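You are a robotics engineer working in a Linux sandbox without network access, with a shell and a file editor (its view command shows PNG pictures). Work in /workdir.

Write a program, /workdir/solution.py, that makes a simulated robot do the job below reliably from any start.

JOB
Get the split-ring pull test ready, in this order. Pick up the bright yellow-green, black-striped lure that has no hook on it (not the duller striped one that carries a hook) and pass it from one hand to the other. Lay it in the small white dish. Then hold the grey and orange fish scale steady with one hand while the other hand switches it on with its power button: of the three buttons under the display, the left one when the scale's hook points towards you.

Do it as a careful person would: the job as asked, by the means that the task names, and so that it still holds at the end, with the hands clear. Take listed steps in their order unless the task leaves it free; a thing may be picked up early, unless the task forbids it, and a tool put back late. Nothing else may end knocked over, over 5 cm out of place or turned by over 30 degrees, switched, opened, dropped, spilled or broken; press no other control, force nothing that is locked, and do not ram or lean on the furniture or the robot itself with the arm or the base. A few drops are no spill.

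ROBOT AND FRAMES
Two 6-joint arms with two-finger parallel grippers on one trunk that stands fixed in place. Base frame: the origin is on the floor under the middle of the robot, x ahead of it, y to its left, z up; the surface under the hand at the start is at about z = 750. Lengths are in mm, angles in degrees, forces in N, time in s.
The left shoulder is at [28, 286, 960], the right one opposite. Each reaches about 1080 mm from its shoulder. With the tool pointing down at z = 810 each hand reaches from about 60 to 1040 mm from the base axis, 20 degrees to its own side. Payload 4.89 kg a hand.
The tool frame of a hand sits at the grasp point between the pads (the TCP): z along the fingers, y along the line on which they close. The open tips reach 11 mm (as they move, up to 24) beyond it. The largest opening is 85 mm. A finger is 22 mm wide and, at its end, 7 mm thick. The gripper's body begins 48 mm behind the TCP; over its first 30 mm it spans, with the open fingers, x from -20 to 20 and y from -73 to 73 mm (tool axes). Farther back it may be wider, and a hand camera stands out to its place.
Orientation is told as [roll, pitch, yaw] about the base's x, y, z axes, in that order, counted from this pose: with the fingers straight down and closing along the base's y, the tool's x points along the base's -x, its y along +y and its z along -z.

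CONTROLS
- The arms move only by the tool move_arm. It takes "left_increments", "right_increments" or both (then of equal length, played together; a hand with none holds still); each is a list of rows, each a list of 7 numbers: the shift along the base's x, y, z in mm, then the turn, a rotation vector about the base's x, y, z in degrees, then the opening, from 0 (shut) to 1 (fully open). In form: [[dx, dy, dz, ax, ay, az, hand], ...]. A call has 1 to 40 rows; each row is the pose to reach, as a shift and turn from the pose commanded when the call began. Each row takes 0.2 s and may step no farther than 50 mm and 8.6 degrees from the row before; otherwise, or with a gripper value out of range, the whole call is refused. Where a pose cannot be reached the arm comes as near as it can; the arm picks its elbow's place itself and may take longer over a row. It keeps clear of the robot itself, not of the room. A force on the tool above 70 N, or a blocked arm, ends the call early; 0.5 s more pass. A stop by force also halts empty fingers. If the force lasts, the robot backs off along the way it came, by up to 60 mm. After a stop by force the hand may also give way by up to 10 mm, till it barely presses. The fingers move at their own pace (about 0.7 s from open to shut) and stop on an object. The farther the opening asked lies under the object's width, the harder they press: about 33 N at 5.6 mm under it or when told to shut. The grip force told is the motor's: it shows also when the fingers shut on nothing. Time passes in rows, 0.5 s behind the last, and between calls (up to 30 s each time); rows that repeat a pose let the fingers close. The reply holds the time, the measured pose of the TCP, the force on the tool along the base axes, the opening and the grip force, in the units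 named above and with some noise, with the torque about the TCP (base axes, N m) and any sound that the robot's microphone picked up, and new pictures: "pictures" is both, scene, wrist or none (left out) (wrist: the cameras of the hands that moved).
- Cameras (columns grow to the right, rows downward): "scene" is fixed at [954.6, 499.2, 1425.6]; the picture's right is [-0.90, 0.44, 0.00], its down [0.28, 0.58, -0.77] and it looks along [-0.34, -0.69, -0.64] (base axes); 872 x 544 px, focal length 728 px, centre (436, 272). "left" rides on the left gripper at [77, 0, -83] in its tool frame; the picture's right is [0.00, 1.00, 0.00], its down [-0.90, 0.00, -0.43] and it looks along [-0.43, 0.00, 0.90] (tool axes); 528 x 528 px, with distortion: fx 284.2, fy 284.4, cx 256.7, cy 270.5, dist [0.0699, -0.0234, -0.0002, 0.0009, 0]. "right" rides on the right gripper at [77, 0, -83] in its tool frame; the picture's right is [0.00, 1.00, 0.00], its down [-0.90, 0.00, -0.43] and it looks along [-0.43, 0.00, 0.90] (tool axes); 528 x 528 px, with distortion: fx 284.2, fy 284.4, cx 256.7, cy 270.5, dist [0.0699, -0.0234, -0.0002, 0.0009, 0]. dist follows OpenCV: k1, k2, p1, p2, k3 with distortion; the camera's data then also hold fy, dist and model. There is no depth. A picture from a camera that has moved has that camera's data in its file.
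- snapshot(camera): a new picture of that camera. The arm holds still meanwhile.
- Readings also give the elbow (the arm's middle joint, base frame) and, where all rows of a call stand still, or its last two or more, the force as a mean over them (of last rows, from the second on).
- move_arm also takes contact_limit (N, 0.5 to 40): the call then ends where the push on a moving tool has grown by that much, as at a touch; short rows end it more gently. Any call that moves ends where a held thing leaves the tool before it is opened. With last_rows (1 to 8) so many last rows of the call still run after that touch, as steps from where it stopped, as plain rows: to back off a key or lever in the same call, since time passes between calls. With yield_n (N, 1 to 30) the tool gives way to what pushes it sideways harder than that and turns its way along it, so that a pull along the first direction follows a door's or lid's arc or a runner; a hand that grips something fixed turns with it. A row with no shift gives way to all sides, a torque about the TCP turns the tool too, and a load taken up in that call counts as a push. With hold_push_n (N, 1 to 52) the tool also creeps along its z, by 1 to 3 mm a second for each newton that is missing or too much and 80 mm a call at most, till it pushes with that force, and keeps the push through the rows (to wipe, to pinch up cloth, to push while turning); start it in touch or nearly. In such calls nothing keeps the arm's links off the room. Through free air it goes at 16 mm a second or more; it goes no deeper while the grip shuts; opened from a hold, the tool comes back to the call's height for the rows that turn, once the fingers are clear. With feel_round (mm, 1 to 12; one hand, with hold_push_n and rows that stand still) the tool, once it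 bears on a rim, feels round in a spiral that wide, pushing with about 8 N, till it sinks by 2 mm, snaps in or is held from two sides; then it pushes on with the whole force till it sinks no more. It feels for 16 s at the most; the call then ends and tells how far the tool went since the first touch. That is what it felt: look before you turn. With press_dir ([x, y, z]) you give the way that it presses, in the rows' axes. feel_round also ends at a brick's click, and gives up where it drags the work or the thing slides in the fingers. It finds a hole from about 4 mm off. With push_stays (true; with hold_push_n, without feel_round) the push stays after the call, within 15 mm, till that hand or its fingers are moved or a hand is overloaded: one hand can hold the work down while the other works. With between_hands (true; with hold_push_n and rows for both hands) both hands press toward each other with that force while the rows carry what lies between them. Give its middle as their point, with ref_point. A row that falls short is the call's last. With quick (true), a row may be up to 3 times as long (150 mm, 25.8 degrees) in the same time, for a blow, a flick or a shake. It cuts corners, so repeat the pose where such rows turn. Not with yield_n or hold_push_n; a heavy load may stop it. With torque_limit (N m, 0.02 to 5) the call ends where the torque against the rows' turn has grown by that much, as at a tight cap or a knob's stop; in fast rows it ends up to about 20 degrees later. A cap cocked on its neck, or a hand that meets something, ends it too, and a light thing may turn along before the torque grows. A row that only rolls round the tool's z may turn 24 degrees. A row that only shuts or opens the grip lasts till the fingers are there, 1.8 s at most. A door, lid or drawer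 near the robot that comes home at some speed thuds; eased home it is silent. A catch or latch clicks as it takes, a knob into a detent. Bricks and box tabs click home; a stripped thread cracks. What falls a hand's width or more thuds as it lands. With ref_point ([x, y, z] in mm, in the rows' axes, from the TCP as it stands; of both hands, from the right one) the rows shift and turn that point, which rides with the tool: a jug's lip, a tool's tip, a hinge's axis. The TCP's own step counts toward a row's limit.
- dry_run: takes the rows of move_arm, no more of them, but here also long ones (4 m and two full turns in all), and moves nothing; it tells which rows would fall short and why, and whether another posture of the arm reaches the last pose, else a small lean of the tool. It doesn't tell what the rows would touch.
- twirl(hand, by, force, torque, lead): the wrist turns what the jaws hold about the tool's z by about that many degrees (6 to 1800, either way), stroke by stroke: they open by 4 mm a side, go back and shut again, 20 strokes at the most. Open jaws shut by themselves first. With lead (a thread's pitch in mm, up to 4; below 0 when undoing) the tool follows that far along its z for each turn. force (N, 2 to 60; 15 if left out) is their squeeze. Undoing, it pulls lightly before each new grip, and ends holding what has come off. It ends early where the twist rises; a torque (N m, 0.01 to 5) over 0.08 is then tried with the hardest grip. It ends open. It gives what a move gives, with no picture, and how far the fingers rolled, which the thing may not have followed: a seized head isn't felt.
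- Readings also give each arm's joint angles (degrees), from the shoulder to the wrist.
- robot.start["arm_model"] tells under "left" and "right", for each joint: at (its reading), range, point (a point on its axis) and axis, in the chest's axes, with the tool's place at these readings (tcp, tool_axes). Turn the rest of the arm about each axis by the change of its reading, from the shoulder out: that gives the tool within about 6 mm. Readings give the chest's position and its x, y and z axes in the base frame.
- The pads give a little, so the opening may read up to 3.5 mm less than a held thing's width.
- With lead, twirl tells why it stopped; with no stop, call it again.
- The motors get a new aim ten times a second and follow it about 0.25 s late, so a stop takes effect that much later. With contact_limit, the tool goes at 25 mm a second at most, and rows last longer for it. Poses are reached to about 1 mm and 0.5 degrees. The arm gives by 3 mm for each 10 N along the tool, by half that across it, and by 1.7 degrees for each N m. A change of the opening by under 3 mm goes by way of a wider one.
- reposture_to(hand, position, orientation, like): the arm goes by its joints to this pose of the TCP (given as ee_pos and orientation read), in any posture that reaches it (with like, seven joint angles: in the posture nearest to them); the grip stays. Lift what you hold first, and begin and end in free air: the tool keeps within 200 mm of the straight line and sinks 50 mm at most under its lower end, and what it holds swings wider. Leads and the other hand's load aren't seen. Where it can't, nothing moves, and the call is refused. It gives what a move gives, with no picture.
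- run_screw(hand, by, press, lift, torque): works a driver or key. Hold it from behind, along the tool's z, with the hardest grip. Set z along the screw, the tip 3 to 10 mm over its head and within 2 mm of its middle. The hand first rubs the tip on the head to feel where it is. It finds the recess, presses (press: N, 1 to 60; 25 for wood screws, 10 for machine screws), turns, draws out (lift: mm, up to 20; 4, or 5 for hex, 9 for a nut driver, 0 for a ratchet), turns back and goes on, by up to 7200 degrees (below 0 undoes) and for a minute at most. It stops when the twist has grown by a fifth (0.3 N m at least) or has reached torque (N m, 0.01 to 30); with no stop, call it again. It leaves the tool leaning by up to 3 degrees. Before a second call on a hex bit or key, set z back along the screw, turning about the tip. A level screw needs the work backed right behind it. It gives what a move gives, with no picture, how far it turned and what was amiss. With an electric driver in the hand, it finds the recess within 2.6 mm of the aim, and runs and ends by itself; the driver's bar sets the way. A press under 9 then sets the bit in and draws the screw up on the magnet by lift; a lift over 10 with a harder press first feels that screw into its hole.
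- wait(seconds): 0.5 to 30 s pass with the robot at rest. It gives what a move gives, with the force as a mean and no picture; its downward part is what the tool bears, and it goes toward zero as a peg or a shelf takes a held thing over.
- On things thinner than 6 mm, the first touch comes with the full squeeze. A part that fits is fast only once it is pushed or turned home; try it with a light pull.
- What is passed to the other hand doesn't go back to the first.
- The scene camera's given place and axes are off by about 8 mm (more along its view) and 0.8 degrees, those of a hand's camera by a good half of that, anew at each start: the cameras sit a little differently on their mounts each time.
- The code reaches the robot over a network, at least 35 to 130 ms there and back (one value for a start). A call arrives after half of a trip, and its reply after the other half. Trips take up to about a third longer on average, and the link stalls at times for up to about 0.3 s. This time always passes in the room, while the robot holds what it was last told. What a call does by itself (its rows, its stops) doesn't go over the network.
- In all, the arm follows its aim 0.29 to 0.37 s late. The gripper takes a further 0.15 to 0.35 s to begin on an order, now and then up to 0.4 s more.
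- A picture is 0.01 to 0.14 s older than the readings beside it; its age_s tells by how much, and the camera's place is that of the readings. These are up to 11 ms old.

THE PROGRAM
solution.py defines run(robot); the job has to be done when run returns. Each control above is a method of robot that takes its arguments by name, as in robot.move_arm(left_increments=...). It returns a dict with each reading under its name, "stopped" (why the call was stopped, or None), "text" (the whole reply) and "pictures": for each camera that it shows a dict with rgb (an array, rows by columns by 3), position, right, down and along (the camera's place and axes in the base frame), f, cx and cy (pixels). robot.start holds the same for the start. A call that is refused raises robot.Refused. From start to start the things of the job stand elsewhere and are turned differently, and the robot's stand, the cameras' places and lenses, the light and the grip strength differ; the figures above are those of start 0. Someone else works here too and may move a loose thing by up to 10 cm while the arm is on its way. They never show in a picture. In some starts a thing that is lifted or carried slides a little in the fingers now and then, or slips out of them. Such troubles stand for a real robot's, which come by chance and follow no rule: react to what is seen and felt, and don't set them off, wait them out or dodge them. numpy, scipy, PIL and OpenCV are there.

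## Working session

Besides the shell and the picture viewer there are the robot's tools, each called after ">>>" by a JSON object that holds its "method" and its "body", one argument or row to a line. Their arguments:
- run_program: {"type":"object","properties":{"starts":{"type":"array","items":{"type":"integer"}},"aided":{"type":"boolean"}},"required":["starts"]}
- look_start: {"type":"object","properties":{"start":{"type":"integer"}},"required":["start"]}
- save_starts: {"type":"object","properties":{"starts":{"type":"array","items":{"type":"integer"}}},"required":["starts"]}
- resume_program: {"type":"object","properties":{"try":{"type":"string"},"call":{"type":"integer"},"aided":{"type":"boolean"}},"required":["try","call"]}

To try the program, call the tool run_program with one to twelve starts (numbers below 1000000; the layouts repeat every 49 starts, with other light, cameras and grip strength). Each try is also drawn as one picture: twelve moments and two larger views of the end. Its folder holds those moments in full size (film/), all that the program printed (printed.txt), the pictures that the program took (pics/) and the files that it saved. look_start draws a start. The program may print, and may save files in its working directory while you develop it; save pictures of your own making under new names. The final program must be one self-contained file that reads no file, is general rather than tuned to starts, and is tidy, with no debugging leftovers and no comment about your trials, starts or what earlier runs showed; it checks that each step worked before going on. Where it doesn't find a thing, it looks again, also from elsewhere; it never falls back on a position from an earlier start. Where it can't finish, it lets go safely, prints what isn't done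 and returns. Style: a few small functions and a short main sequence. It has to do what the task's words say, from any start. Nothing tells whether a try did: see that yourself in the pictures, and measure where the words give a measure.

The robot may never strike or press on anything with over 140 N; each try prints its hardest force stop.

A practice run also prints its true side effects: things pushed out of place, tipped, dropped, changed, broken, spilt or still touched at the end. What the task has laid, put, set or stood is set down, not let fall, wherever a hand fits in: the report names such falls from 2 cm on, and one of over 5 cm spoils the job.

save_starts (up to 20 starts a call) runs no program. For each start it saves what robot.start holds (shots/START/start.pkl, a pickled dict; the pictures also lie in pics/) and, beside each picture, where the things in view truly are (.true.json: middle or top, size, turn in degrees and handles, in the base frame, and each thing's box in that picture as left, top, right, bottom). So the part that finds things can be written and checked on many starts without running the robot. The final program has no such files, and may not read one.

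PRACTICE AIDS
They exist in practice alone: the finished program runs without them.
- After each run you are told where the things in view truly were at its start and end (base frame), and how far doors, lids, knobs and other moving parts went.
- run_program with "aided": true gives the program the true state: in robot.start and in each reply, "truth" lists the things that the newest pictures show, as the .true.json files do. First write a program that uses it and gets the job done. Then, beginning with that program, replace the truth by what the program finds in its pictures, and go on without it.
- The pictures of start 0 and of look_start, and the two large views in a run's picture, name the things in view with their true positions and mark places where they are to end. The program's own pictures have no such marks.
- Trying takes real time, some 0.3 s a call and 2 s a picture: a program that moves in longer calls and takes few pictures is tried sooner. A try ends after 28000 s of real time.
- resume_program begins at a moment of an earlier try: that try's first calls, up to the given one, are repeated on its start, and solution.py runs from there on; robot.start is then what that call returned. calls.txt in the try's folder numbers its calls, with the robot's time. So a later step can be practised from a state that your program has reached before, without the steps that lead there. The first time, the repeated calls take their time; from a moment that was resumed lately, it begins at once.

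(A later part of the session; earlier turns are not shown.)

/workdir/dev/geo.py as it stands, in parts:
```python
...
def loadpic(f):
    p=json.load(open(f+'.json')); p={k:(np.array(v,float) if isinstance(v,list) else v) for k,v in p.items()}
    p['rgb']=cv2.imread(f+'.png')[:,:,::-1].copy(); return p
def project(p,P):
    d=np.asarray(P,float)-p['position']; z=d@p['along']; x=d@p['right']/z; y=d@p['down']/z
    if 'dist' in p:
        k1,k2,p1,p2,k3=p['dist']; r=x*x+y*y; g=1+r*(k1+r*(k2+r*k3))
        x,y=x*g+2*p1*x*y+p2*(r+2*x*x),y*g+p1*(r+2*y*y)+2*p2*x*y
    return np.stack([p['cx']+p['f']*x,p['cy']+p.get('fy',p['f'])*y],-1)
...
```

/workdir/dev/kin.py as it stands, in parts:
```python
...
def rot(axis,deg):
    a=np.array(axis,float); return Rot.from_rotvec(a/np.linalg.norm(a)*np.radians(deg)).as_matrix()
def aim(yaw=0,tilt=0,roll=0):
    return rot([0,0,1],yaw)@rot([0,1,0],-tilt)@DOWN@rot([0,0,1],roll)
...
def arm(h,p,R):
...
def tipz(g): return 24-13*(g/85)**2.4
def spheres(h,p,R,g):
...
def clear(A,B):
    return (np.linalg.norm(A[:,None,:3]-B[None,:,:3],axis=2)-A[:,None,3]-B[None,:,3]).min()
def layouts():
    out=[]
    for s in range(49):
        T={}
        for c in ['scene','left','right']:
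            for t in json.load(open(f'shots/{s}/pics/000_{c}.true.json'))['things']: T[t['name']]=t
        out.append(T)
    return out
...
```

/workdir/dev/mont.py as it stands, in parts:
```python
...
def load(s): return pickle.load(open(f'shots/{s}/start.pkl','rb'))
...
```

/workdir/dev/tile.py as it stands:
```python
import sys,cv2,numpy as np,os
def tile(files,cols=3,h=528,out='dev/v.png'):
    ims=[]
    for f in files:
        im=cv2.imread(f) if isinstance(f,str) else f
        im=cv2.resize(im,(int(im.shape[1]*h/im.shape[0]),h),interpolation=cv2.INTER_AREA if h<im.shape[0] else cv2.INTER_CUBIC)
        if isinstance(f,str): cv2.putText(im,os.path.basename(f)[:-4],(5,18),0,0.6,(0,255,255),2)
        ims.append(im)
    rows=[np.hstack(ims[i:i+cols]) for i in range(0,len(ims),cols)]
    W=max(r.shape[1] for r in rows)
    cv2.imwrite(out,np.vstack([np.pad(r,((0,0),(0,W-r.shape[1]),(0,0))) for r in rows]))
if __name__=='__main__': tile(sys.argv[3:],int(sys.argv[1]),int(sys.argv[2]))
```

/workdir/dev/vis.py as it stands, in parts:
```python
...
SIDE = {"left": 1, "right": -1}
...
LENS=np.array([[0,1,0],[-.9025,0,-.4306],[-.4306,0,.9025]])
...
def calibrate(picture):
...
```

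```bash
cd /workdir; python3 dev/tile.py 3 400 shots/{0,1,2,3,4,5,6,7,8}/pics/000_scene.png; ls runs/*/pics | head -120
```

```text
runs/004_start0/pics:
000_left.json
000_left.png
000_right.json
000_right.png
000_scene.json
000_scene.png
001_left.json
001_left.png
001_right.json
001_right.png
002_left.json
002_left.png
003_left.json
003_left.png
005_left.json
005_left.png
005_right.json
005_right.png
005_scene.json
005_scene.png
006_right.json
006_right.png
009_left.json
009_left.png
009_right.json
009_right.png
009_scene.json
009_scene.png
010_left.json
010_left.png
010_scene.json
010_scene.png
011_right.json
011_right.png
011_scene.json
011_scene.png
012_left.json
012_left.png
012_scene.json
012_scene.png

runs/005_start0/pics:
000_left.json
000_left.png
000_right.json
000_right.png
000_scene.json
000_scene.png
021_left.json
021_left.png
021_right.json
021_right.png
024_right.json
024_right.png

runs/006_start0/pics:
000_left.json
000_left.png
000_right.json
000_right.png
000_scene.json
000_scene.png
049_right.json
049_right.png
050_right.json
050_right.png
051_right.json
051_right.png
051_scene.json
051_scene.png
052_right.json
052_right.png
052_scene.json
052_scene.png
053_left.json
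053_left.png
055_left.json
055_left.png
055_scene.json
055_scene.png
056_left.json
056_left.png
057_left.json
057_left.png
058_left.json
058_left.png
059_left.json
059_left.png
060_left.json
060_left.png
062_left.json
062_left.png
063_left.json
063_left.png
064_left.json
064_left.png
065_left.json
065_left.png
066_left.json
066_left.png
066_scene.json
066_scene.png
067_left.json
067_left.png
069_right.json
069_right.png
069_scene.json
069_scene.png
072_right.json
072_right.png
075_right.json
075_right.png
078_right.json
078_right.png

runs/007_start0/pics:
069_left.json
069_left.png
069_scene.json
```

View /workdir/dev/v.png

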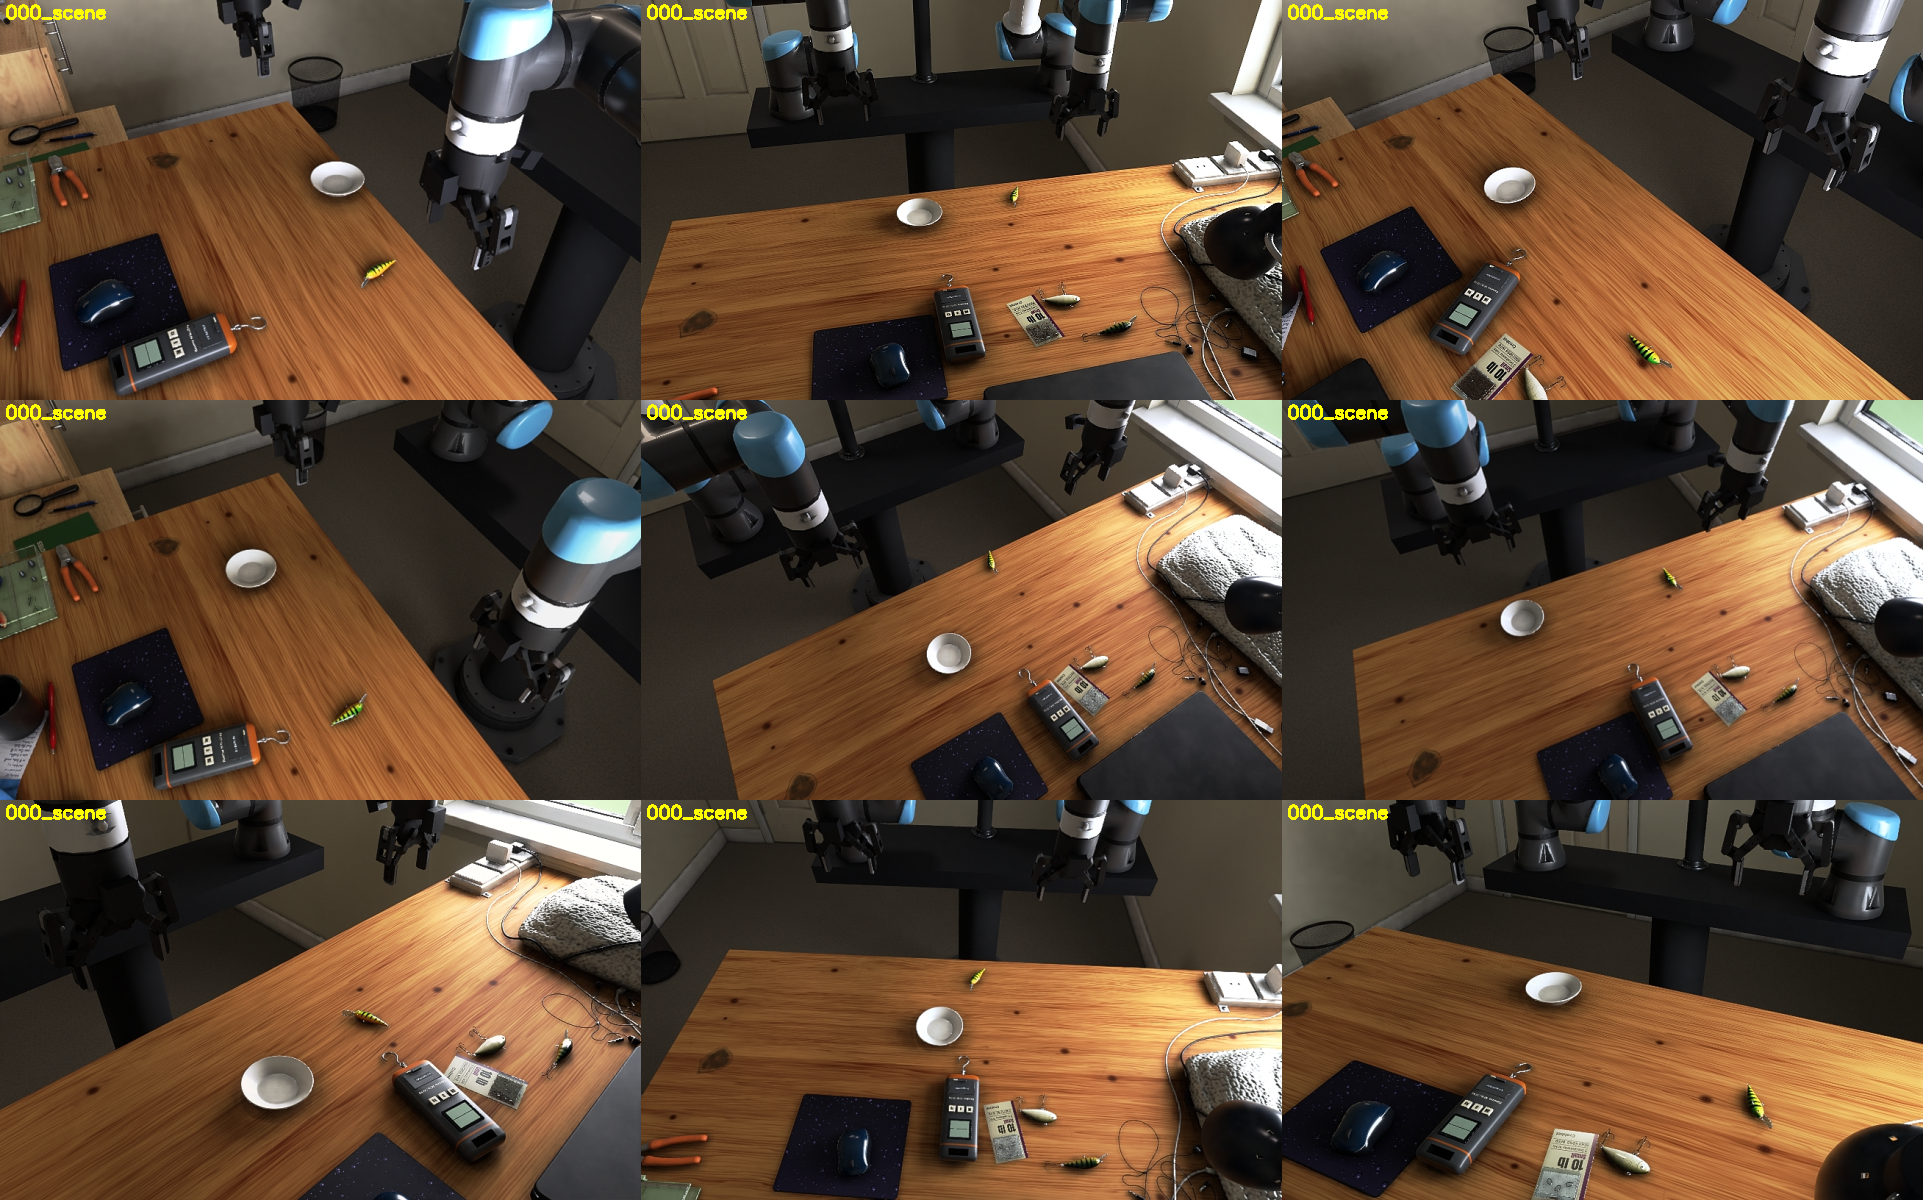

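```bash
cd /workdir; cat > dev/b1.py <<'E'
import sys; sys.path.insert(0,'dev')
from kin import *
np.set_printoptions(precision=0,suppress=True,linewidth=200)
Ls=layouts()
import collections
print(collections.Counter(n for T in Ls for n in T))
for s,T in enumerate(Ls):
    L=np.array(T['lime lure']['centre']); D=np.array(T['trinket dish']['centre']); S=T['fish scale']
    lamp=[ (n,T[n]['centre'],T[n].get('size')) for n in T if 'lamp' in n]
    print(s,'lure',L,'sp',round(arm('left',np.r_[L[:2],850],aim(0))['spare']),round(arm('right',np.r_[L[:2],850],aim(0))['spare']),'dish',D,round(arm('right',np.r_[D[:2],850],aim(0))['spare']),'scale',S['centre'][:2],S['yaw']+90,lamp)
E
python3 dev/b1.py
```

```text
Counter({'lime lure': 49, 'trinket dish': 49, 'fish scale': 49, 'scale power button': 49, 'scale hook': 40, 'treble hook': 37, 'shad lure': 28, 'battery lid': 26, 'load stem': 21, 'scale ring': 14, 'scale unit button': 11, 'scale zero button': 10, 'small link pack': 10, 'charging cord': 10, 'earphone lead': 10, 'mouse pad': 9, 'computer mouse': 8, 'battery lid catch': 6, 'lamp shade': 6, 'perch lure': 5, 'link pack lid': 4, 'scroll wheel': 3, 'left earbud cord': 2, 'pliers': 1, 'earbud': 1})
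0 lure [603.   8. 756.] sp 234 224 dish [ 554. -232.  762.] 385 scale [955.0, 15.0] -1.0 []
1 lure [570. 137. 756.] sp 331 160 dish [ 612. -113.  762.] 283 scale [955.0, -85.0] -1.0 [('lamp shade', [1064.0, 399.0, 999.0], None)]
2 lure [758. 248. 756.] sp 197 -50 dish [ 732. -211.  762.] 212 scale [929.0, 0.0] 25.0 []
3 lure [680.  80. 756.] sp 208 119 dish [ 705. -304.  762.] 260 scale [935.0, 34.0] -13.0 []
4 lure [539. 182. 756.] sp 379 146 dish [737. -66. 762.] 152 scale [999.0, 77.0] 3.0 [('lamp shade', [1064.0, 499.0, 999.0], None)]
5 lure [575. 130. 756.] sp 323 162 dish [ 544. -287.  762.] 411 scale [905.0, -85.0] -1.0 [('lamp shade', [1014.0, 399.0, 999.0], None)]
6 lure [692. 140. 756.] sp 224 72 dish [710. -83. 762.] 183 scale [910.0, 65.0] -13.0 []
7 lure [571.  -4. 756.] sp 251 256 dish [738. -86. 762.] 160 scale [946.0, -25.0] 0.0 []
8 lure [764. 327. 756.] sp 205 -110 dish [615. -88. 762.] 268 scale [955.0, -35.0] -1.0 []
9 lure [719. -45. 756.] sp 109 157 dish [ 551. -264.  762.] 398 scale [955.0, -35.0] -1.0 []
10 lure [582.  -2. 756.] sp 244 246 dish [ 756. -360.  762.] 217 scale [990.0, -38.0] 1.0 []
11 lure [685. -40. 756.] sp 140 184 dish [ 704. -372.  762.] 269 scale [942.0, -16.0] -8.0 []
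12 lure [558.  26. 756.] sp 280 247 dish [740. -80. 762.] 155 scale [976.0, 1.0] -4.0 []
13 lure [657. 141. 756.] sp 256 97 dish [ 745. -100.  762.] 160 scale [1005.0, -35.0] -1.0 []
14 lure [641. 314. 756.] sp 324 -20 dish [710. -84. 762.] 184 scale [977.0, 7.0] -12.0 []
15 lure [685. 282. 756.] sp 275 -24 dish [ 792. -375.  762.] 182 scale [1001.0, 8.0] -16.0 []
16 lure [643. 287. 756.] sp 317 0 dish [582. -90. 762.] 297 scale [990.0, 16.0] -11.0 [('lamp shade', [1064.0, 449.0, 999.0], None)]
17 lure [586. -44. 756.] sp 214 268 dish [ 708. -240.  762.] 243 scale [1044.0, -55.0] -21.0 []
18 lure [601. 166. 756.] sp 317 118 dish [ 604. -222.  762.] 335 scale [1005.0, -35.0] -1.0 []
19 lure [711. 301. 756.] sp 253 -55 dish [ 598. -137.  762.] 307 scale [955.0, -35.0] -1.0 []
20 lure [696. 141. 756.] sp 221 68 dish [ 650. -184.  762.] 279 scale [905.0, 15.0] -1.0 []
21 lure [795. 260. 756.] sp 163 -85 dish [767. -63. 762.] 124 scale [1005.0, -85.0] -1.0 []
22 lure [603.  48. 756.] sp 257 199 dish [ 551. -241.  762.] 391 scale [935.0, 32.0] -8.0 []
23 lure [705. 271. 756.] sp 253 -29 dish [601.  15. 762.] 221 scale [1005.0, -35.0] -1.0 []
24 lure [740.  97. 756.] sp 163 62 dish [ 753. -252.  762.] 202 scale [937.0, 48.0] -5.0 [('lamp shade', [1064.0, 499.0, 999.0], None)]
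25 lure [682. 102. 756.] sp 217 104 dish [ 717. -356.  762.] 255 scale [1005.0, -35.0] -1.0 []
26 lure [478. 165. 756.] sp 423 196 dish [661.  23. 762.] 169 scale [882.0, -41.0] -19.0 []
27 lure [611. -28. 756.] sp 205 239 dish [741. -17. 762.] 124 scale [955.0, -35.0] -1.0 []
28 lure [781.  35. 756.] sp 98 63 dish [ 656. -232.  762.] 290 scale [1032.0, -48.0] 8.0 []
29 lure [748. 130. 756.] sp 169 35 dish [ 601. -256.  762.] 349 scale [955.0, -85.0] -1.0 []
30 lure [682. -32. 756.] sp 147 182 dish [ 566. -149.  762.] 340 scale [905.0, -85.0] -1.0 []
31 lure [692. -81. 756.] sp 109 198 dish [ 620. -302.  762.] 342 scale [1005.0, -35.0] -1.0 []
32 lure [763. 188. 756.] sp 175 -13 dish [773.  33. 762.] 71 scale [1033.0, 11.0] 2.0 []
33 lure [763. 198. 756.] sp 178 -20 dish [ 685. -121.  762.] 222 scale [1005.0, -35.0] -1.0 []
34 lure [750. 174. 756.] sp 183 6 dish [ 654. -366.  762.] 318 scale [955.0, -35.0] -1.0 []
35 lure [596. 102. 756.] sp 291 167 dish [725.  39. 762.] 108 scale [1005.0, -85.0] -1.0 []
36 lure [480. 317. 756.] sp 479 68 dish [586. -29. 762.] 260 scale [905.0, 15.0] -1.0 []
37 lure [787. -82. 756.] sp 33 114 dish [ 664. -323.  762.] 303 scale [1005.0, -85.0] -1.0 []
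38 lure [512.  56. 756.] sp 334 259 dish [ 522. -123.  762.] 365 scale [905.0, 15.0] -1.0 []
39 lure [653. -39. 756.] sp 166 210 dish [ 704. -240.  762.] 246 scale [955.0, -35.0] -1.0 []
40 lure [571. 186. 756.] sp 352 123 dish [ 668. -334.  762.] 301 scale [955.0, -35.0] -1.0 []
41 lure [574. 220. 756.] sp 362 95 dish [ 724. -132.  762.] 192 scale [955.0, -35.0] -1.0 []
42 lure [690. -34. 756.] sp 139 177 dish [ 596. -135.  762.] 308 scale [955.0, 15.0] -1.0 []
43 lure [767. 257. 756.] sp 190 -63 dish [ 558. -220.  762.] 377 scale [955.0, -35.0] -1.0 []
44 lure [613. 293. 756.] sp 347 14 dish [682.  47. 762.] 138 scale [966.0, -6.0] -25.0 []
45 lure [748. 349. 756.] sp 224 -115 dish [663.  -7. 762.] 185 scale [1005.0, 15.0] -1.0 [('lamp shade', [1114.0, 499.0, 999.0], None)]
46 lure [639.  -2. 756.] sp 199 201 dish [ 585. -291.  762.] 373 scale [955.0, -35.0] -1.0 []
47 lure [532. 256. 756.] sp 413 91 dish [523.  60. 762.] 248 scale [890.0, -4.0] 5.0 []
48 lure [633.  74. 756.] sp 246 159 dish [ 610. -275.  762.] 345 scale [933.0, -22.0] 3.0 []
```

```bash
cd /workdir; cat > dev/b2.py <<'E'
import sys; sys.path.insert(0,'dev')
from kin import *
from geo import *
for s in (1,4,5,16,24,45):
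    for t in json.load(open(f'shots/{s}/pics/000_scene.true.json'))['things']:
        if 'lamp' in t['name']:
            p=loadpic(f'shots/{s}/pics/000_scene'); d=(np.array(t['centre'])-p['position'])@p['along']; b=t['box']
            print(s,t,project(p,t['centre']),(b[2]-b[0])*d/p['f'],(b[3]-b[1])*d/p['f'],p['position'])
E
python3 dev/b2.py; python3 dev/tile.py 2 544 shots/{4,16,24,45}/pics/000_scene.png
```

```text
1 {'name': 'lamp shade', 'centre': [1064.0, 399.0, 999.0], 'handles': [[1091.0, 395.0, 1045.0]], 'moves': 'turns', 'axis': [-0.25, 0.97, 0.0], 'pivot': [1102.0, 382.0, 1030.0], 'now': -0.0, 'shut_open': [-35.0, 50.0], 'box': [765, 275, 872, 381]} [840.60945035 299.99700137] 130.07216243811058 128.85653475177307 [1650.4 -225.9 1576.9]
4 {'name': 'lamp shade', 'centre': [1064.0, 499.0, 999.0], 'handles': [[1091.0, 495.0, 1045.0]], 'moves': 'turns', 'axis': [-0.25, 0.97, 0.0], 'pivot': [1102.0, 482.0, 1030.0], 'now': -0.0, 'shut_open': [-35.0, 50.0], 'box': [794, 239, 872, 319]} [859.10882328 270.95520094] 111.0672319136635 113.9151096550395 [1098.1 -222.7 1621.1]
5 {'name': 'lamp shade', 'centre': [1014.0, 399.0, 999.0], 'handles': [[1041.0, 395.0, 1045.0]], 'moves': 'turns', 'axis': [-0.25, 0.97, 0.0], 'pivot': [1052.0, 382.0, 1030.0], 'now': -0.0, 'shut_open': [-35.0, 50.0], 'box': [806, 268, 872, 351]} [901.1897577  303.27123109] 87.15496145081656 109.60396667299658 [1087.  -305.5 1599.8]
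16 {'name': 'lamp shade', 'centre': [1064.0, 449.0, 999.0], 'handles': [[1091.0, 445.0, 1045.0]], 'moves': 'turns', 'axis': [-0.25, 0.97, 0.0], 'pivot': [1102.0, 432.0, 1030.0], 'now': -0.0, 'shut_open': [-35.0, 50.0], 'box': [763, 247, 872, 335]} [836.82766034 277.69816513] 141.30260210227274 114.079165 [1264.5 -195.7 1530.7]
24 {'name': 'lamp shade', 'centre': [1064.0, 499.0, 999.0], 'handles': [[1091.0, 495.0, 1045.0]], 'moves': 'turns', 'axis': [-0.25, 0.97, 0.0], 'pivot': [1102.0, 482.0, 1030.0], 'now': -0.0, 'shut_open': [-35.0, 50.0], 'box': [729, 15, 852, 111]} [788.53507397  66.3845238 ] 200.86618883619116 156.77361079897844 [ 926.6 -448.2 1573.1]
45 {'name': 'lamp shade', 'centre': [1114.0, 499.0, 999.0], 'handles': [[1141.0, 495.0, 1045.0]], 'moves': 'turns', 'axis': [-0.25, 0.97, 0.0], 'pivot': [1152.0, 481.0, 1030.0], 'now': -0.0, 'shut_open': [-35.0, 50.0], 'box': [784, 225, 872, 308]} [879.99798936 275.17432745] 118.59867815142577 111.86011689282203 [1139.7 -201.9 1578.5]
```

View /workdir/dev/v.png

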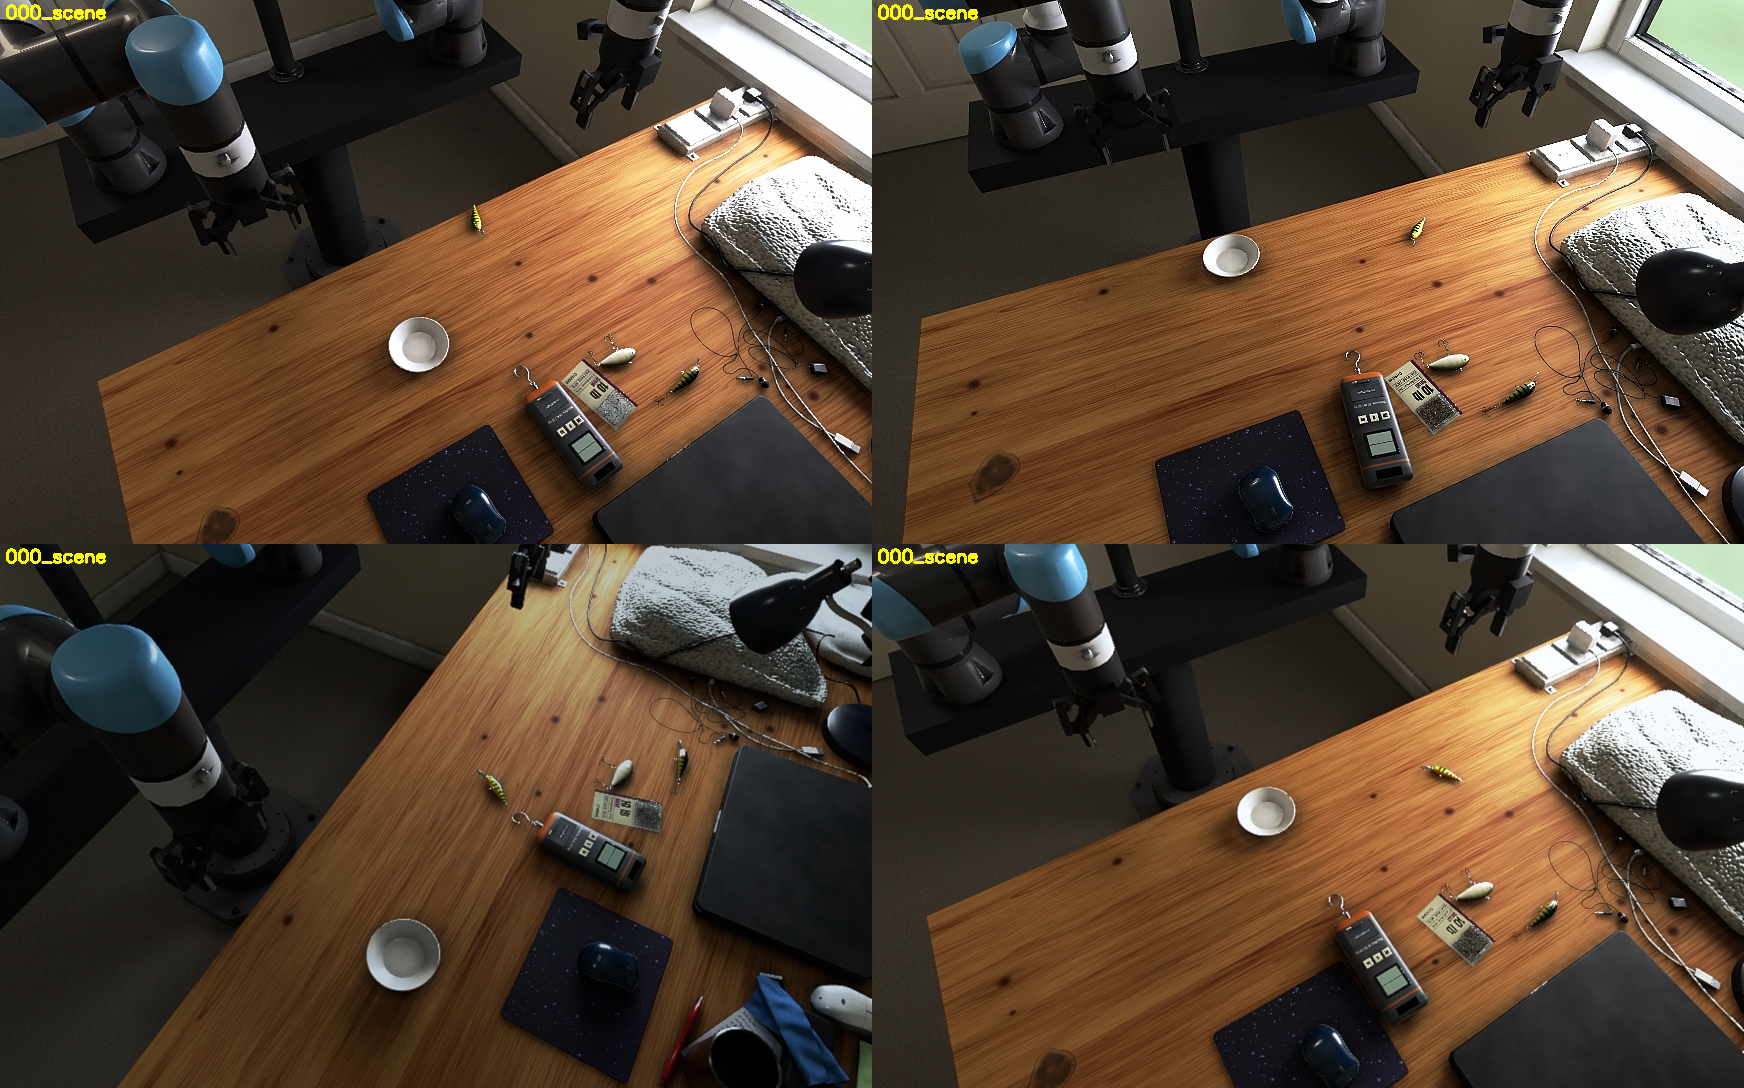

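```bash
cd /workdir; cat > dev/b3.py <<'E'
import sys; sys.path.insert(0,'dev')
from vis import *
import pickle
np.set_printoptions(precision=2,suppress=True,linewidth=200)
# mean of pictures, rectified on the inner face plane y=+-42.5 and on the near face x=11
acc={}
X=[]
for s in range(49):
    d=pickle.load(open(f'shots/{s}/start.pkl','rb'))
    for h in SIDE:
        x,sc,lens=calibrate(d['pictures'][h]); X.append([*x,sc,d[h+'_finger_gap'],*d[h+'_ee_pos'],*d[h+'_orientation']])
        u,v=np.meshgrid(np.arange(-75,75,.1),np.arange(-45,35,.1))
        P=np.stack([v*0+0,u,-v],-1)  # plane x=0
        P=np.array([0,0,0.])+u[...,None]*LENS[0]+v[...,None]*LENS[1]
        c,r=project(lens,P-x)
        im=cv2.remap(lens['rgb'],c.astype(np.float32),r.astype(np.float32),cv2.INTER_CUBIC).astype(np.float32)
        acc[h]=acc.get(h,0)+np.sqrt(im)
pickle.dump((X,acc),open('dev/cal.pkl','wb'))
X=np.array(X); print(X.mean(0),X.std(0),X.min(0),X.max(0),sep='\n')
cv2.imwrite('dev/v.png',np.clip((acc['left']+acc['right'])/98*20,0,255)[:,:,::-1])
E
time python3 dev/b3.py
```

```text
[   0.08    0.22    1.86    3.95   85.22  599.99  -19.65 1014.05    0.      0.     -0.  ]
[  3.53   2.89   4.86   0.87   0.14  57.15 262.74  30.36   0.     0.     0.01]
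[  -9.24   -7.02   -7.1     2.07   84.9   507.2  -450.3   956.4     0.      0.     -0.1 ]
[   7.34    7.17   13.55    5.7    85.6   724.7   387.3  1064.5     0.      0.      0.  ][ WARN:0@95.557] global loadsave.cpp:1063 imwrite_ Unsupported depth image for selected encoder is fallbacked to CV_8U.

real	1m36.095s
user	1m34.081s
sys	0m4.774s
```

View /workdir/dev/v.png

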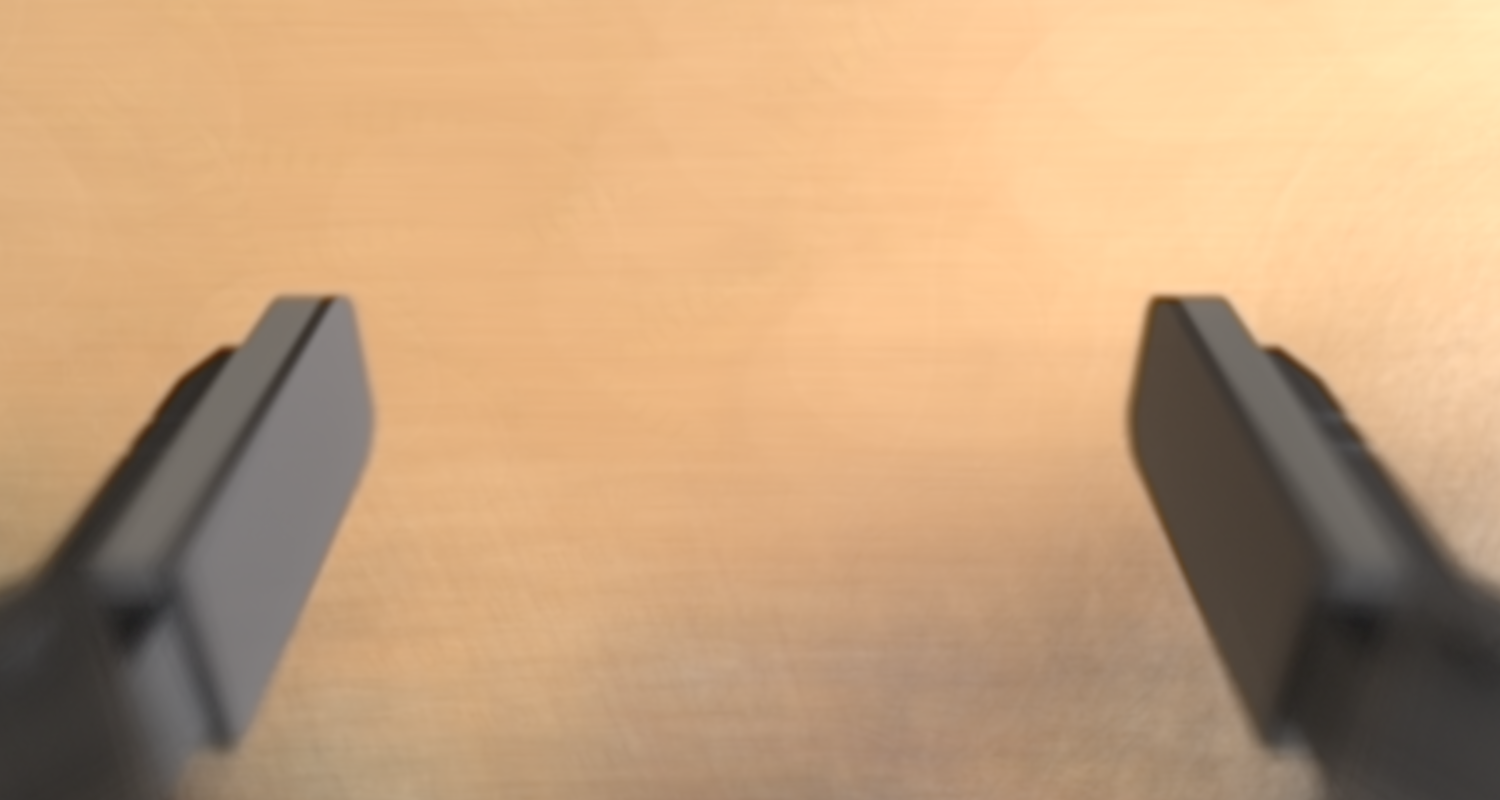

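```bash
cd /workdir; cat > dev/b4.py <<'E'
import sys; sys.path.insert(0,'dev')
from kin import *
def poses(C,yaw,holder,az,tilt,roll,th=35,ug=-70):
    presser='left' if holder=='right' else 'right'; s=SIDE[presser]
    F=rot([0,0,1],yaw)
    Rh=F@aim(0,th); G=C+F@[ug,0,0]; G[2]=767
    ph=G-Rh[:,2]*(tipz(66)-6)
    Rp=aim(yaw-s*az,tilt,s*roll); B=C+F@[-6.5,17.5,0]; B[2]=780
    cs=np.array([[a,b*5.2,24] for a in(-11,11) for b in(-1,1)])@Rp.T
    return presser,ph,Rh,B-cs[cs[:,2].argmin()],Rp,B
if __name__=='__main__':
  for s,T in enumerate(layouts()):
    S=T['fish scale']; C=np.array(S['centre']); yaw=S['yaw']+90; o=[]
    for holder,tilt,roll in (('right',50,150),('left',44,135)):
        for az in range(85,40,-5):
            pr,ph,Rh,pp,Rp,B=poses(C,yaw,holder,az,tilt,roll)
            A,ka=spheres(holder,ph,Rh,66); Bs,k=spheres(pr,pp,Rp,0)
            if k['spare']>8: break
        A85,_=spheres(holder,ph,Rh,85)
        o.append(f"{holder} az{az} clear {clear(A,Bs):4.0f} spare {k['spare']:4.0f}/{ka['spare']:4.0f} q7 {k['q7']:4.0f} sing {k['sing']:3.0f}")
    print(s,C[:2],yaw,*o,sep=' | ')
E
python3 dev/b4.py; python3 -c "
import pickle,numpy as np
X=np.array(pickle.load(open('/workdir/dev/cal.pkl','rb'))[0]); print(X[0::2,5:8].min(0),X[0::2,5:8].max(0),X[1::2,5:8].min(0),X[1::2,5:8].max(0))"
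```

```text
0 | [955.  15.] | -1.0 | right az85 clear   35 spare   29/ 102 q7  132 sing  41 | left az80 clear   22 spare   18/ 121 q7  162 sing  49
1 | [955. -85.] | -1.0 | right az80 clear   30 spare   11/ 151 q7  149 sing  44 | left az85 clear   23 spare   34/  67 q7  147 sing  47
2 | [929.   0.] | 25.0 | right az85 clear   35 spare  112/ 160 q7  170 sing  53 | left az70 clear   19 spare   14/  74 q7  139 sing  46
3 | [935.  34.] | -13.0 | right az85 clear   35 spare    9/  82 q7  111 sing  40 | left az85 clear   23 spare   41/ 163 q7  173 sing  53
4 | [999.  77.] | 3.0 | right az85 clear   35 spare   11/  38 q7  132 sing  41 | left az45 clear  -13 spare    2/ 104 q7 -159 sing  69
5 | [905. -85.] | -1.0 | right az85 clear   35 spare   46/ 196 q7  142 sing  42 | left az85 clear   23 spare   83/ 107 q7  147 sing  47
6 | [910.  65.] | -13.0 | right az85 clear   35 spare   38/  83 q7  109 sing  41 | left az85 clear   23 spare   52/ 200 q7  176 sing  54
7 | [946. -25.] | 0.0 | right az85 clear   35 spare   30/ 132 q7  137 sing  41 | left az85 clear   23 spare   25/ 106 q7  151 sing  47
8 | [955. -35.] | -1.0 | right az85 clear   35 spare   15/ 128 q7  137 sing  41 | left az85 clear   23 spare   22/  95 q7  151 sing  47
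9 | [955. -35.] | -1.0 | right az85 clear   35 spare   15/ 128 q7  137 sing  41 | left az85 clear   23 spare   22/  95 q7  151 sing  47
10 | [990. -38.] | 1.0 | right az75 clear   25 spare   10/ 101 q7  154 sing  45 | left az75 clear   21 spare    9/  60 q7  162 sing  49
11 | [942. -16.] | -8.0 | right az85 clear   35 spare   10/ 116 q7  124 sing  40 | left az85 clear   23 spare   43/ 127 q7  163 sing  49
12 | [976.   1.] | -4.0 | right az80 clear   30 spare   10/  86 q7  136 sing  41 | left az80 clear   22 spare    9/ 100 q7  165 sing  50
13 | [1005.  -35.] | -1.0 | right az65 clear   17 spare   12/  83 q7  164 sing  50 | left az65 clear   15 spare   17/  52 q7  177 sing  54
14 | [977.   7.] | -12.0 | right az70 clear   21 spare   13/  64 q7  139 sing  42 | left az85 clear   23 spare    9/ 112 q7  169 sing  51
15 | [1001.    8.] | -16.0 | right az55 clear    6 spare   15/  34 q7  154 sing  45 | left az75 clear   21 spare    9/  94 q7 -174 sing  59
16 | [990.  16.] | -11.0 | right az65 clear   17 spare   18/  51 q7  147 sing  43 | left az75 clear   21 spare   11/ 104 q7 -179 sing  56
17 | [1044.  -55.] | -21.0 | right az45 clear  -14 spare  -38/  16 q7  165 sing  50 | left az60 clear    8 spare   11/  30 q7 -158 sing  70
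18 | [1005.  -35.] | -1.0 | right az65 clear   17 spare   12/  83 q7  164 sing  50 | left az65 clear   15 spare   17/  52 q7  177 sing  54
19 | [955. -35.] | -1.0 | right az85 clear   35 spare   15/ 128 q7  137 sing  41 | left az85 clear   23 spare   22/  95 q7  151 sing  47
20 | [905.  15.] | -1.0 | right az85 clear   35 spare   78/ 145 q7  132 sing  41 | left az85 clear   23 spare   55/ 165 q7  156 sing  48
21 | [1005.  -85.] | -1.0 | right az55 clear    6 spare    9/ 105 q7  179 sing  58 | left az75 clear   21 spare   10/  25 q7  161 sing  49
22 | [935.  32.] | -8.0 | right az85 clear   35 spare   28/  95 q7  119 sing  40 | left az85 clear   23 spare   34/ 157 q7  167 sing  51
23 | [1005.  -35.] | -1.0 | right az65 clear   17 spare   12/  83 q7  164 sing  50 | left az65 clear   15 spare   17/  52 q7  177 sing  54
24 | [937.  48.] | -5.0 | right az85 clear   35 spare   40/  91 q7  122 sing  40 | left az85 clear   23 spare   20/ 159 q7  164 sing  50
25 | [1005.  -35.] | -1.0 | right az65 clear   17 spare   12/  83 q7  164 sing  50 | left az65 clear   15 spare   17/  52 q7  177 sing  54
26 | [882. -41.] | -19.0 | right az85 clear   35 spare   20/ 153 q7  110 sing  40 | left az85 clear   23 spare  128/ 178 q7  175 sing  54
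27 | [955. -35.] | -1.0 | right az85 clear   35 spare   15/ 128 q7  137 sing  41 | left az85 clear   23 spare   22/  95 q7  151 sing  47
28 | [1032.  -48.] | 8.0 | right az55 clear    6 spare   11/  76 q7 -175 sing  64 | left az45 clear  -13 spare   15/   5 q7 -171 sing  60
29 | [955. -85.] | -1.0 | right az80 clear   30 spare   11/ 151 q7  149 sing  44 | left az85 clear   23 spare   34/  67 q7  147 sing  47
30 | [905. -85.] | -1.0 | right az85 clear   35 spare   46/ 196 q7  142 sing  42 | left az85 clear   23 spare   83/ 107 q7  147 sing  47
31 | [1005.  -35.] | -1.0 | right az65 clear   17 spare   12/  83 q7  164 sing  50 | left az65 clear   15 spare   17/  52 q7  177 sing  54
32 | [1033.   11.] | 2.0 | right az60 clear   13 spare   14/  41 q7  171 sing  53 | left az45 clear  -13 spare   -1/  45 q7 -162 sing  66
33 | [1005.  -35.] | -1.0 | right az65 clear   17 spare   12/  83 q7  164 sing  50 | left az65 clear   15 spare   17/  52 q7  177 sing  54
34 | [955. -35.] | -1.0 | right az85 clear   35 spare   15/ 128 q7  137 sing  41 | left az85 clear   23 spare   22/  95 q7  151 sing  47
35 | [1005.  -85.] | -1.0 | right az55 clear    6 spare    9/ 105 q7  179 sing  58 | left az75 clear   21 spare   10/  25 q7  161 sing  49
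36 | [905.  15.] | -1.0 | right az85 clear   35 spare   78/ 145 q7  132 sing  41 | left az85 clear   23 spare   55/ 165 q7  156 sing  48
37 | [1005.  -85.] | -1.0 | right az55 clear    6 spare    9/ 105 q7  179 sing  58 | left az75 clear   21 spare   10/  25 q7  161 sing  49
38 | [905.  15.] | -1.0 | right az85 clear   35 spare   78/ 145 q7  132 sing  41 | left az85 clear   23 spare   55/ 165 q7  156 sing  48
39 | [955. -35.] | -1.0 | right az85 clear   35 spare   15/ 128 q7  137 sing  41 | left az85 clear   23 spare   22/  95 q7  151 sing  47
40 | [955. -35.] | -1.0 | right az85 clear   35 spare   15/ 128 q7  137 sing  41 | left az85 clear   23 spare   22/  95 q7  151 sing  47
41 | [955. -35.] | -1.0 | right az85 clear   35 spare   15/ 128 q7  137 sing  41 | left az85 clear   23 spare   22/  95 q7  151 sing  47
42 | [955.  15.] | -1.0 | right az85 clear   35 spare   29/ 102 q7  132 sing  41 | left az80 clear   22 spare   18/ 121 q7  162 sing  49
43 | [955. -35.] | -1.0 | right az85 clear   35 spare   15/ 128 q7  137 sing  41 | left az85 clear   23 spare   22/  95 q7  151 sing  47
44 | [966.  -6.] | -25.0 | right az60 clear   13 spare    8/  47 q7  135 sing  41 | left az85 clear   23 spare   43/ 123 q7 -176 sing  58
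45 | [1005.   15.] | -1.0 | right az70 clear   21 spare   17/  59 q7  154 sing  45 | left az55 clear    1 spare   15/  77 q7 -168 sing  62
46 | [955. -35.] | -1.0 | right az85 clear   35 spare   15/ 128 q7  137 sing  41 | left az85 clear   23 spare   22/  95 q7  151 sing  47
47 | [890.  -4.] | 5.0 | right az85 clear   35 spare  105/ 178 q7  144 sing  42 | left az85 clear   23 spare   62/ 155 q7  146 sing  47
48 | [933. -22.] | 3.0 | right az85 clear   35 spare   52/ 147 q7  142 sing  42 | left az85 clear   23 spare   30/ 113 q7  147 sing  47
[521.5 116.  956.4] [ 698.1  387.3 1064.5] [ 507.2 -450.3  957.7] [ 724.7 -158.1 1062.7]
```

```bash
cd /workdir; cat > dev/b5.py <<'E'
import sys; sys.path.insert(0,'dev')
from kin import *
import itertools
def poses(C,yaw,holder,az,tilt,roll,th,hroll,ug):
    presser='left' if holder=='right' else 'right'; s=SIDE[presser]
    F=rot([0,0,1],yaw)
    Rh=F@aim(0,th,hroll); G=C+F@[ug,0,0]; G[2]=767
    ph=G-Rh[:,2]*(tipz(66)-6)
    Rp=aim(yaw-s*az,tilt,s*roll); B=C+F@[-6.5,17.5,0]; B[2]=780
    cs=np.array([[a,b*5.2,24] for a in(-11,11) for b in(-1,1)])@Rp.T
    return presser,ph,Rh,B-cs[cs[:,2].argmin()],Rp,B
C=np.array([1033,-48,764.]); yaw=0
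for hroll,th,ug in [(0,35,-70),(0,42,-70),(0,42,-76),(180,35,-70),(180,45,-70),(180,50,-70),(180,50,-76)]:
    res=[]
    for az,tilt,roll in itertools.product(range(20,80,5),range(20,66,6),range(-180,180,15)):
        pr,ph,Rh,pp,Rp,B=poses(C,yaw,'right',az,tilt,roll,th,hroll,ug)
        k=arm(pr,pp,Rp)
        if k['spare']<-10: continue
        A,ka=spheres('right',ph,Rh,66); Bs,k=spheres(pr,pp,Rp,0)
        low=(Bs[:,2]-Bs[:,3])[np.linalg.norm(Bs[:,:3]-B,axis=1)>70].min()
        if low>795: res.append((round(clear(A,Bs)),round(k['spare']),az,tilt,roll,round(k['q7']),round(low)))
    print('holder',hroll,th,ug,'low',round((A[:,2]-A[:,3])[np.linalg.norm(A[:,:3]-ph,axis=1)>80].min()),'q7',round(ka['q7']))
    for m in(-10,10,25,40): print('    spare>',m,sorted([r for r in res if r[1]>m])[::-1][:3])
E
time python3 dev/b5.py
```

```text
holder 0 35 -70 low 790 q7 14
    spare> -10 [(17, -5, 60, 56, 150, 175, 798), (13, -9, 60, 50, 150, 172, 804), (10, -7, 60, 50, 165, 157, 811)]
    spare> 10 [(0, 11, 50, 56, 165, 170, 802), (-2, 17, 45, 56, 165, 175, 799), (-5, 18, 30, 50, -165, 155, 811)]
    spare> 25 []
    spare> 40 []
holder 0 42 -70 low 774 q7 13
    spare> -10 [(21, -5, 60, 56, 150, 175, 798), (20, -9, 60, 50, 150, 172, 804), (18, -7, 60, 50, 165, 157, 811)]
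    spare> 10 [(9, 11, 50, 56, 165, 170, 802), (2, 13, 45, 50, -180, 157, 815), (-1, 17, 45, 56, 165, 175, 799)]
    spare> 25 []
    spare> 40 []
holder 0 42 -76 low 774 q7 13
    spare> -10 [(24, -9, 60, 50, 150, 172, 804), (23, -5, 60, 56, 150, 175, 798), (23, -7, 60, 50, 165, 157, 811)]
    spare> 10 [(11, 11, 50, 56, 165, 170, 802), (8, 13, 45, 50, -180, 157, 815), (3, 16, 35, 50, -165, 151, 811)]
    spare> 25 []
    spare> 40 []
holder 180 35 -70 low 814 q7 -166
    spare> -10 [(18, -5, 60, 56, 150, 175, 798), (15, -9, 60, 50, 150, 172, 804), (13, -9, 55, 44, 165, 160, 816)]
    spare> 10 [(0, 11, 50, 56, 165, 170, 802), (-2, 17, 45, 56, 165, 175, 799), (-5, 18, 30, 50, -165, 155, 811)]
    spare> 25 []
    spare> 40 []
holder 180 45 -70 low 795 q7 -167
    spare> -10 [(23, -7, 60, 50, 165, 157, 811), (23, -9, 60, 50, 150, 172, 804), (22, -5, 60, 56, 150, 175, 798)]
    spare> 10 [(10, 11, 50, 56, 165, 170, 802), (6, 13, 45, 50, -180, 157, 815), (2, 16, 35, 50, -165, 151, 811)]
    spare> 25 []
    spare> 40 []
holder 180 50 -70 low 785 q7 -168
    spare> -10 [(28, -7, 60, 50, 165, 157, 811), (28, -9, 60, 50, 150, 172, 804), (25, -1, 45, 44, 0, -25, 799)]
    spare> 10 [(12, 13, 45, 50, -180, 157, 815), (12, 11, 50, 56, 165, 170, 802), (7, 16, 35, 50, -165, 151, 811)]
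    spare> 25 []
    spare> 40 []
holder 180 50 -76 low 785 q7 -168
    spare> -10 [(31, -7, 60, 50, 165, 157, 811), (31, -9, 60, 50, 150, 172, 804), (29, -1, 45, 44, 0, -25, 799)]
    spare> 10 [(15, 13, 45, 50, -180, 157, 815), (14, 11, 50, 56, 165, 170, 802), (11, 16, 35, 50, -165, 151, 811)]
    spare> 25 []
    spare> 40 []
real	0m31.895s
user	0m31.852s
sys	0m0.148s
```

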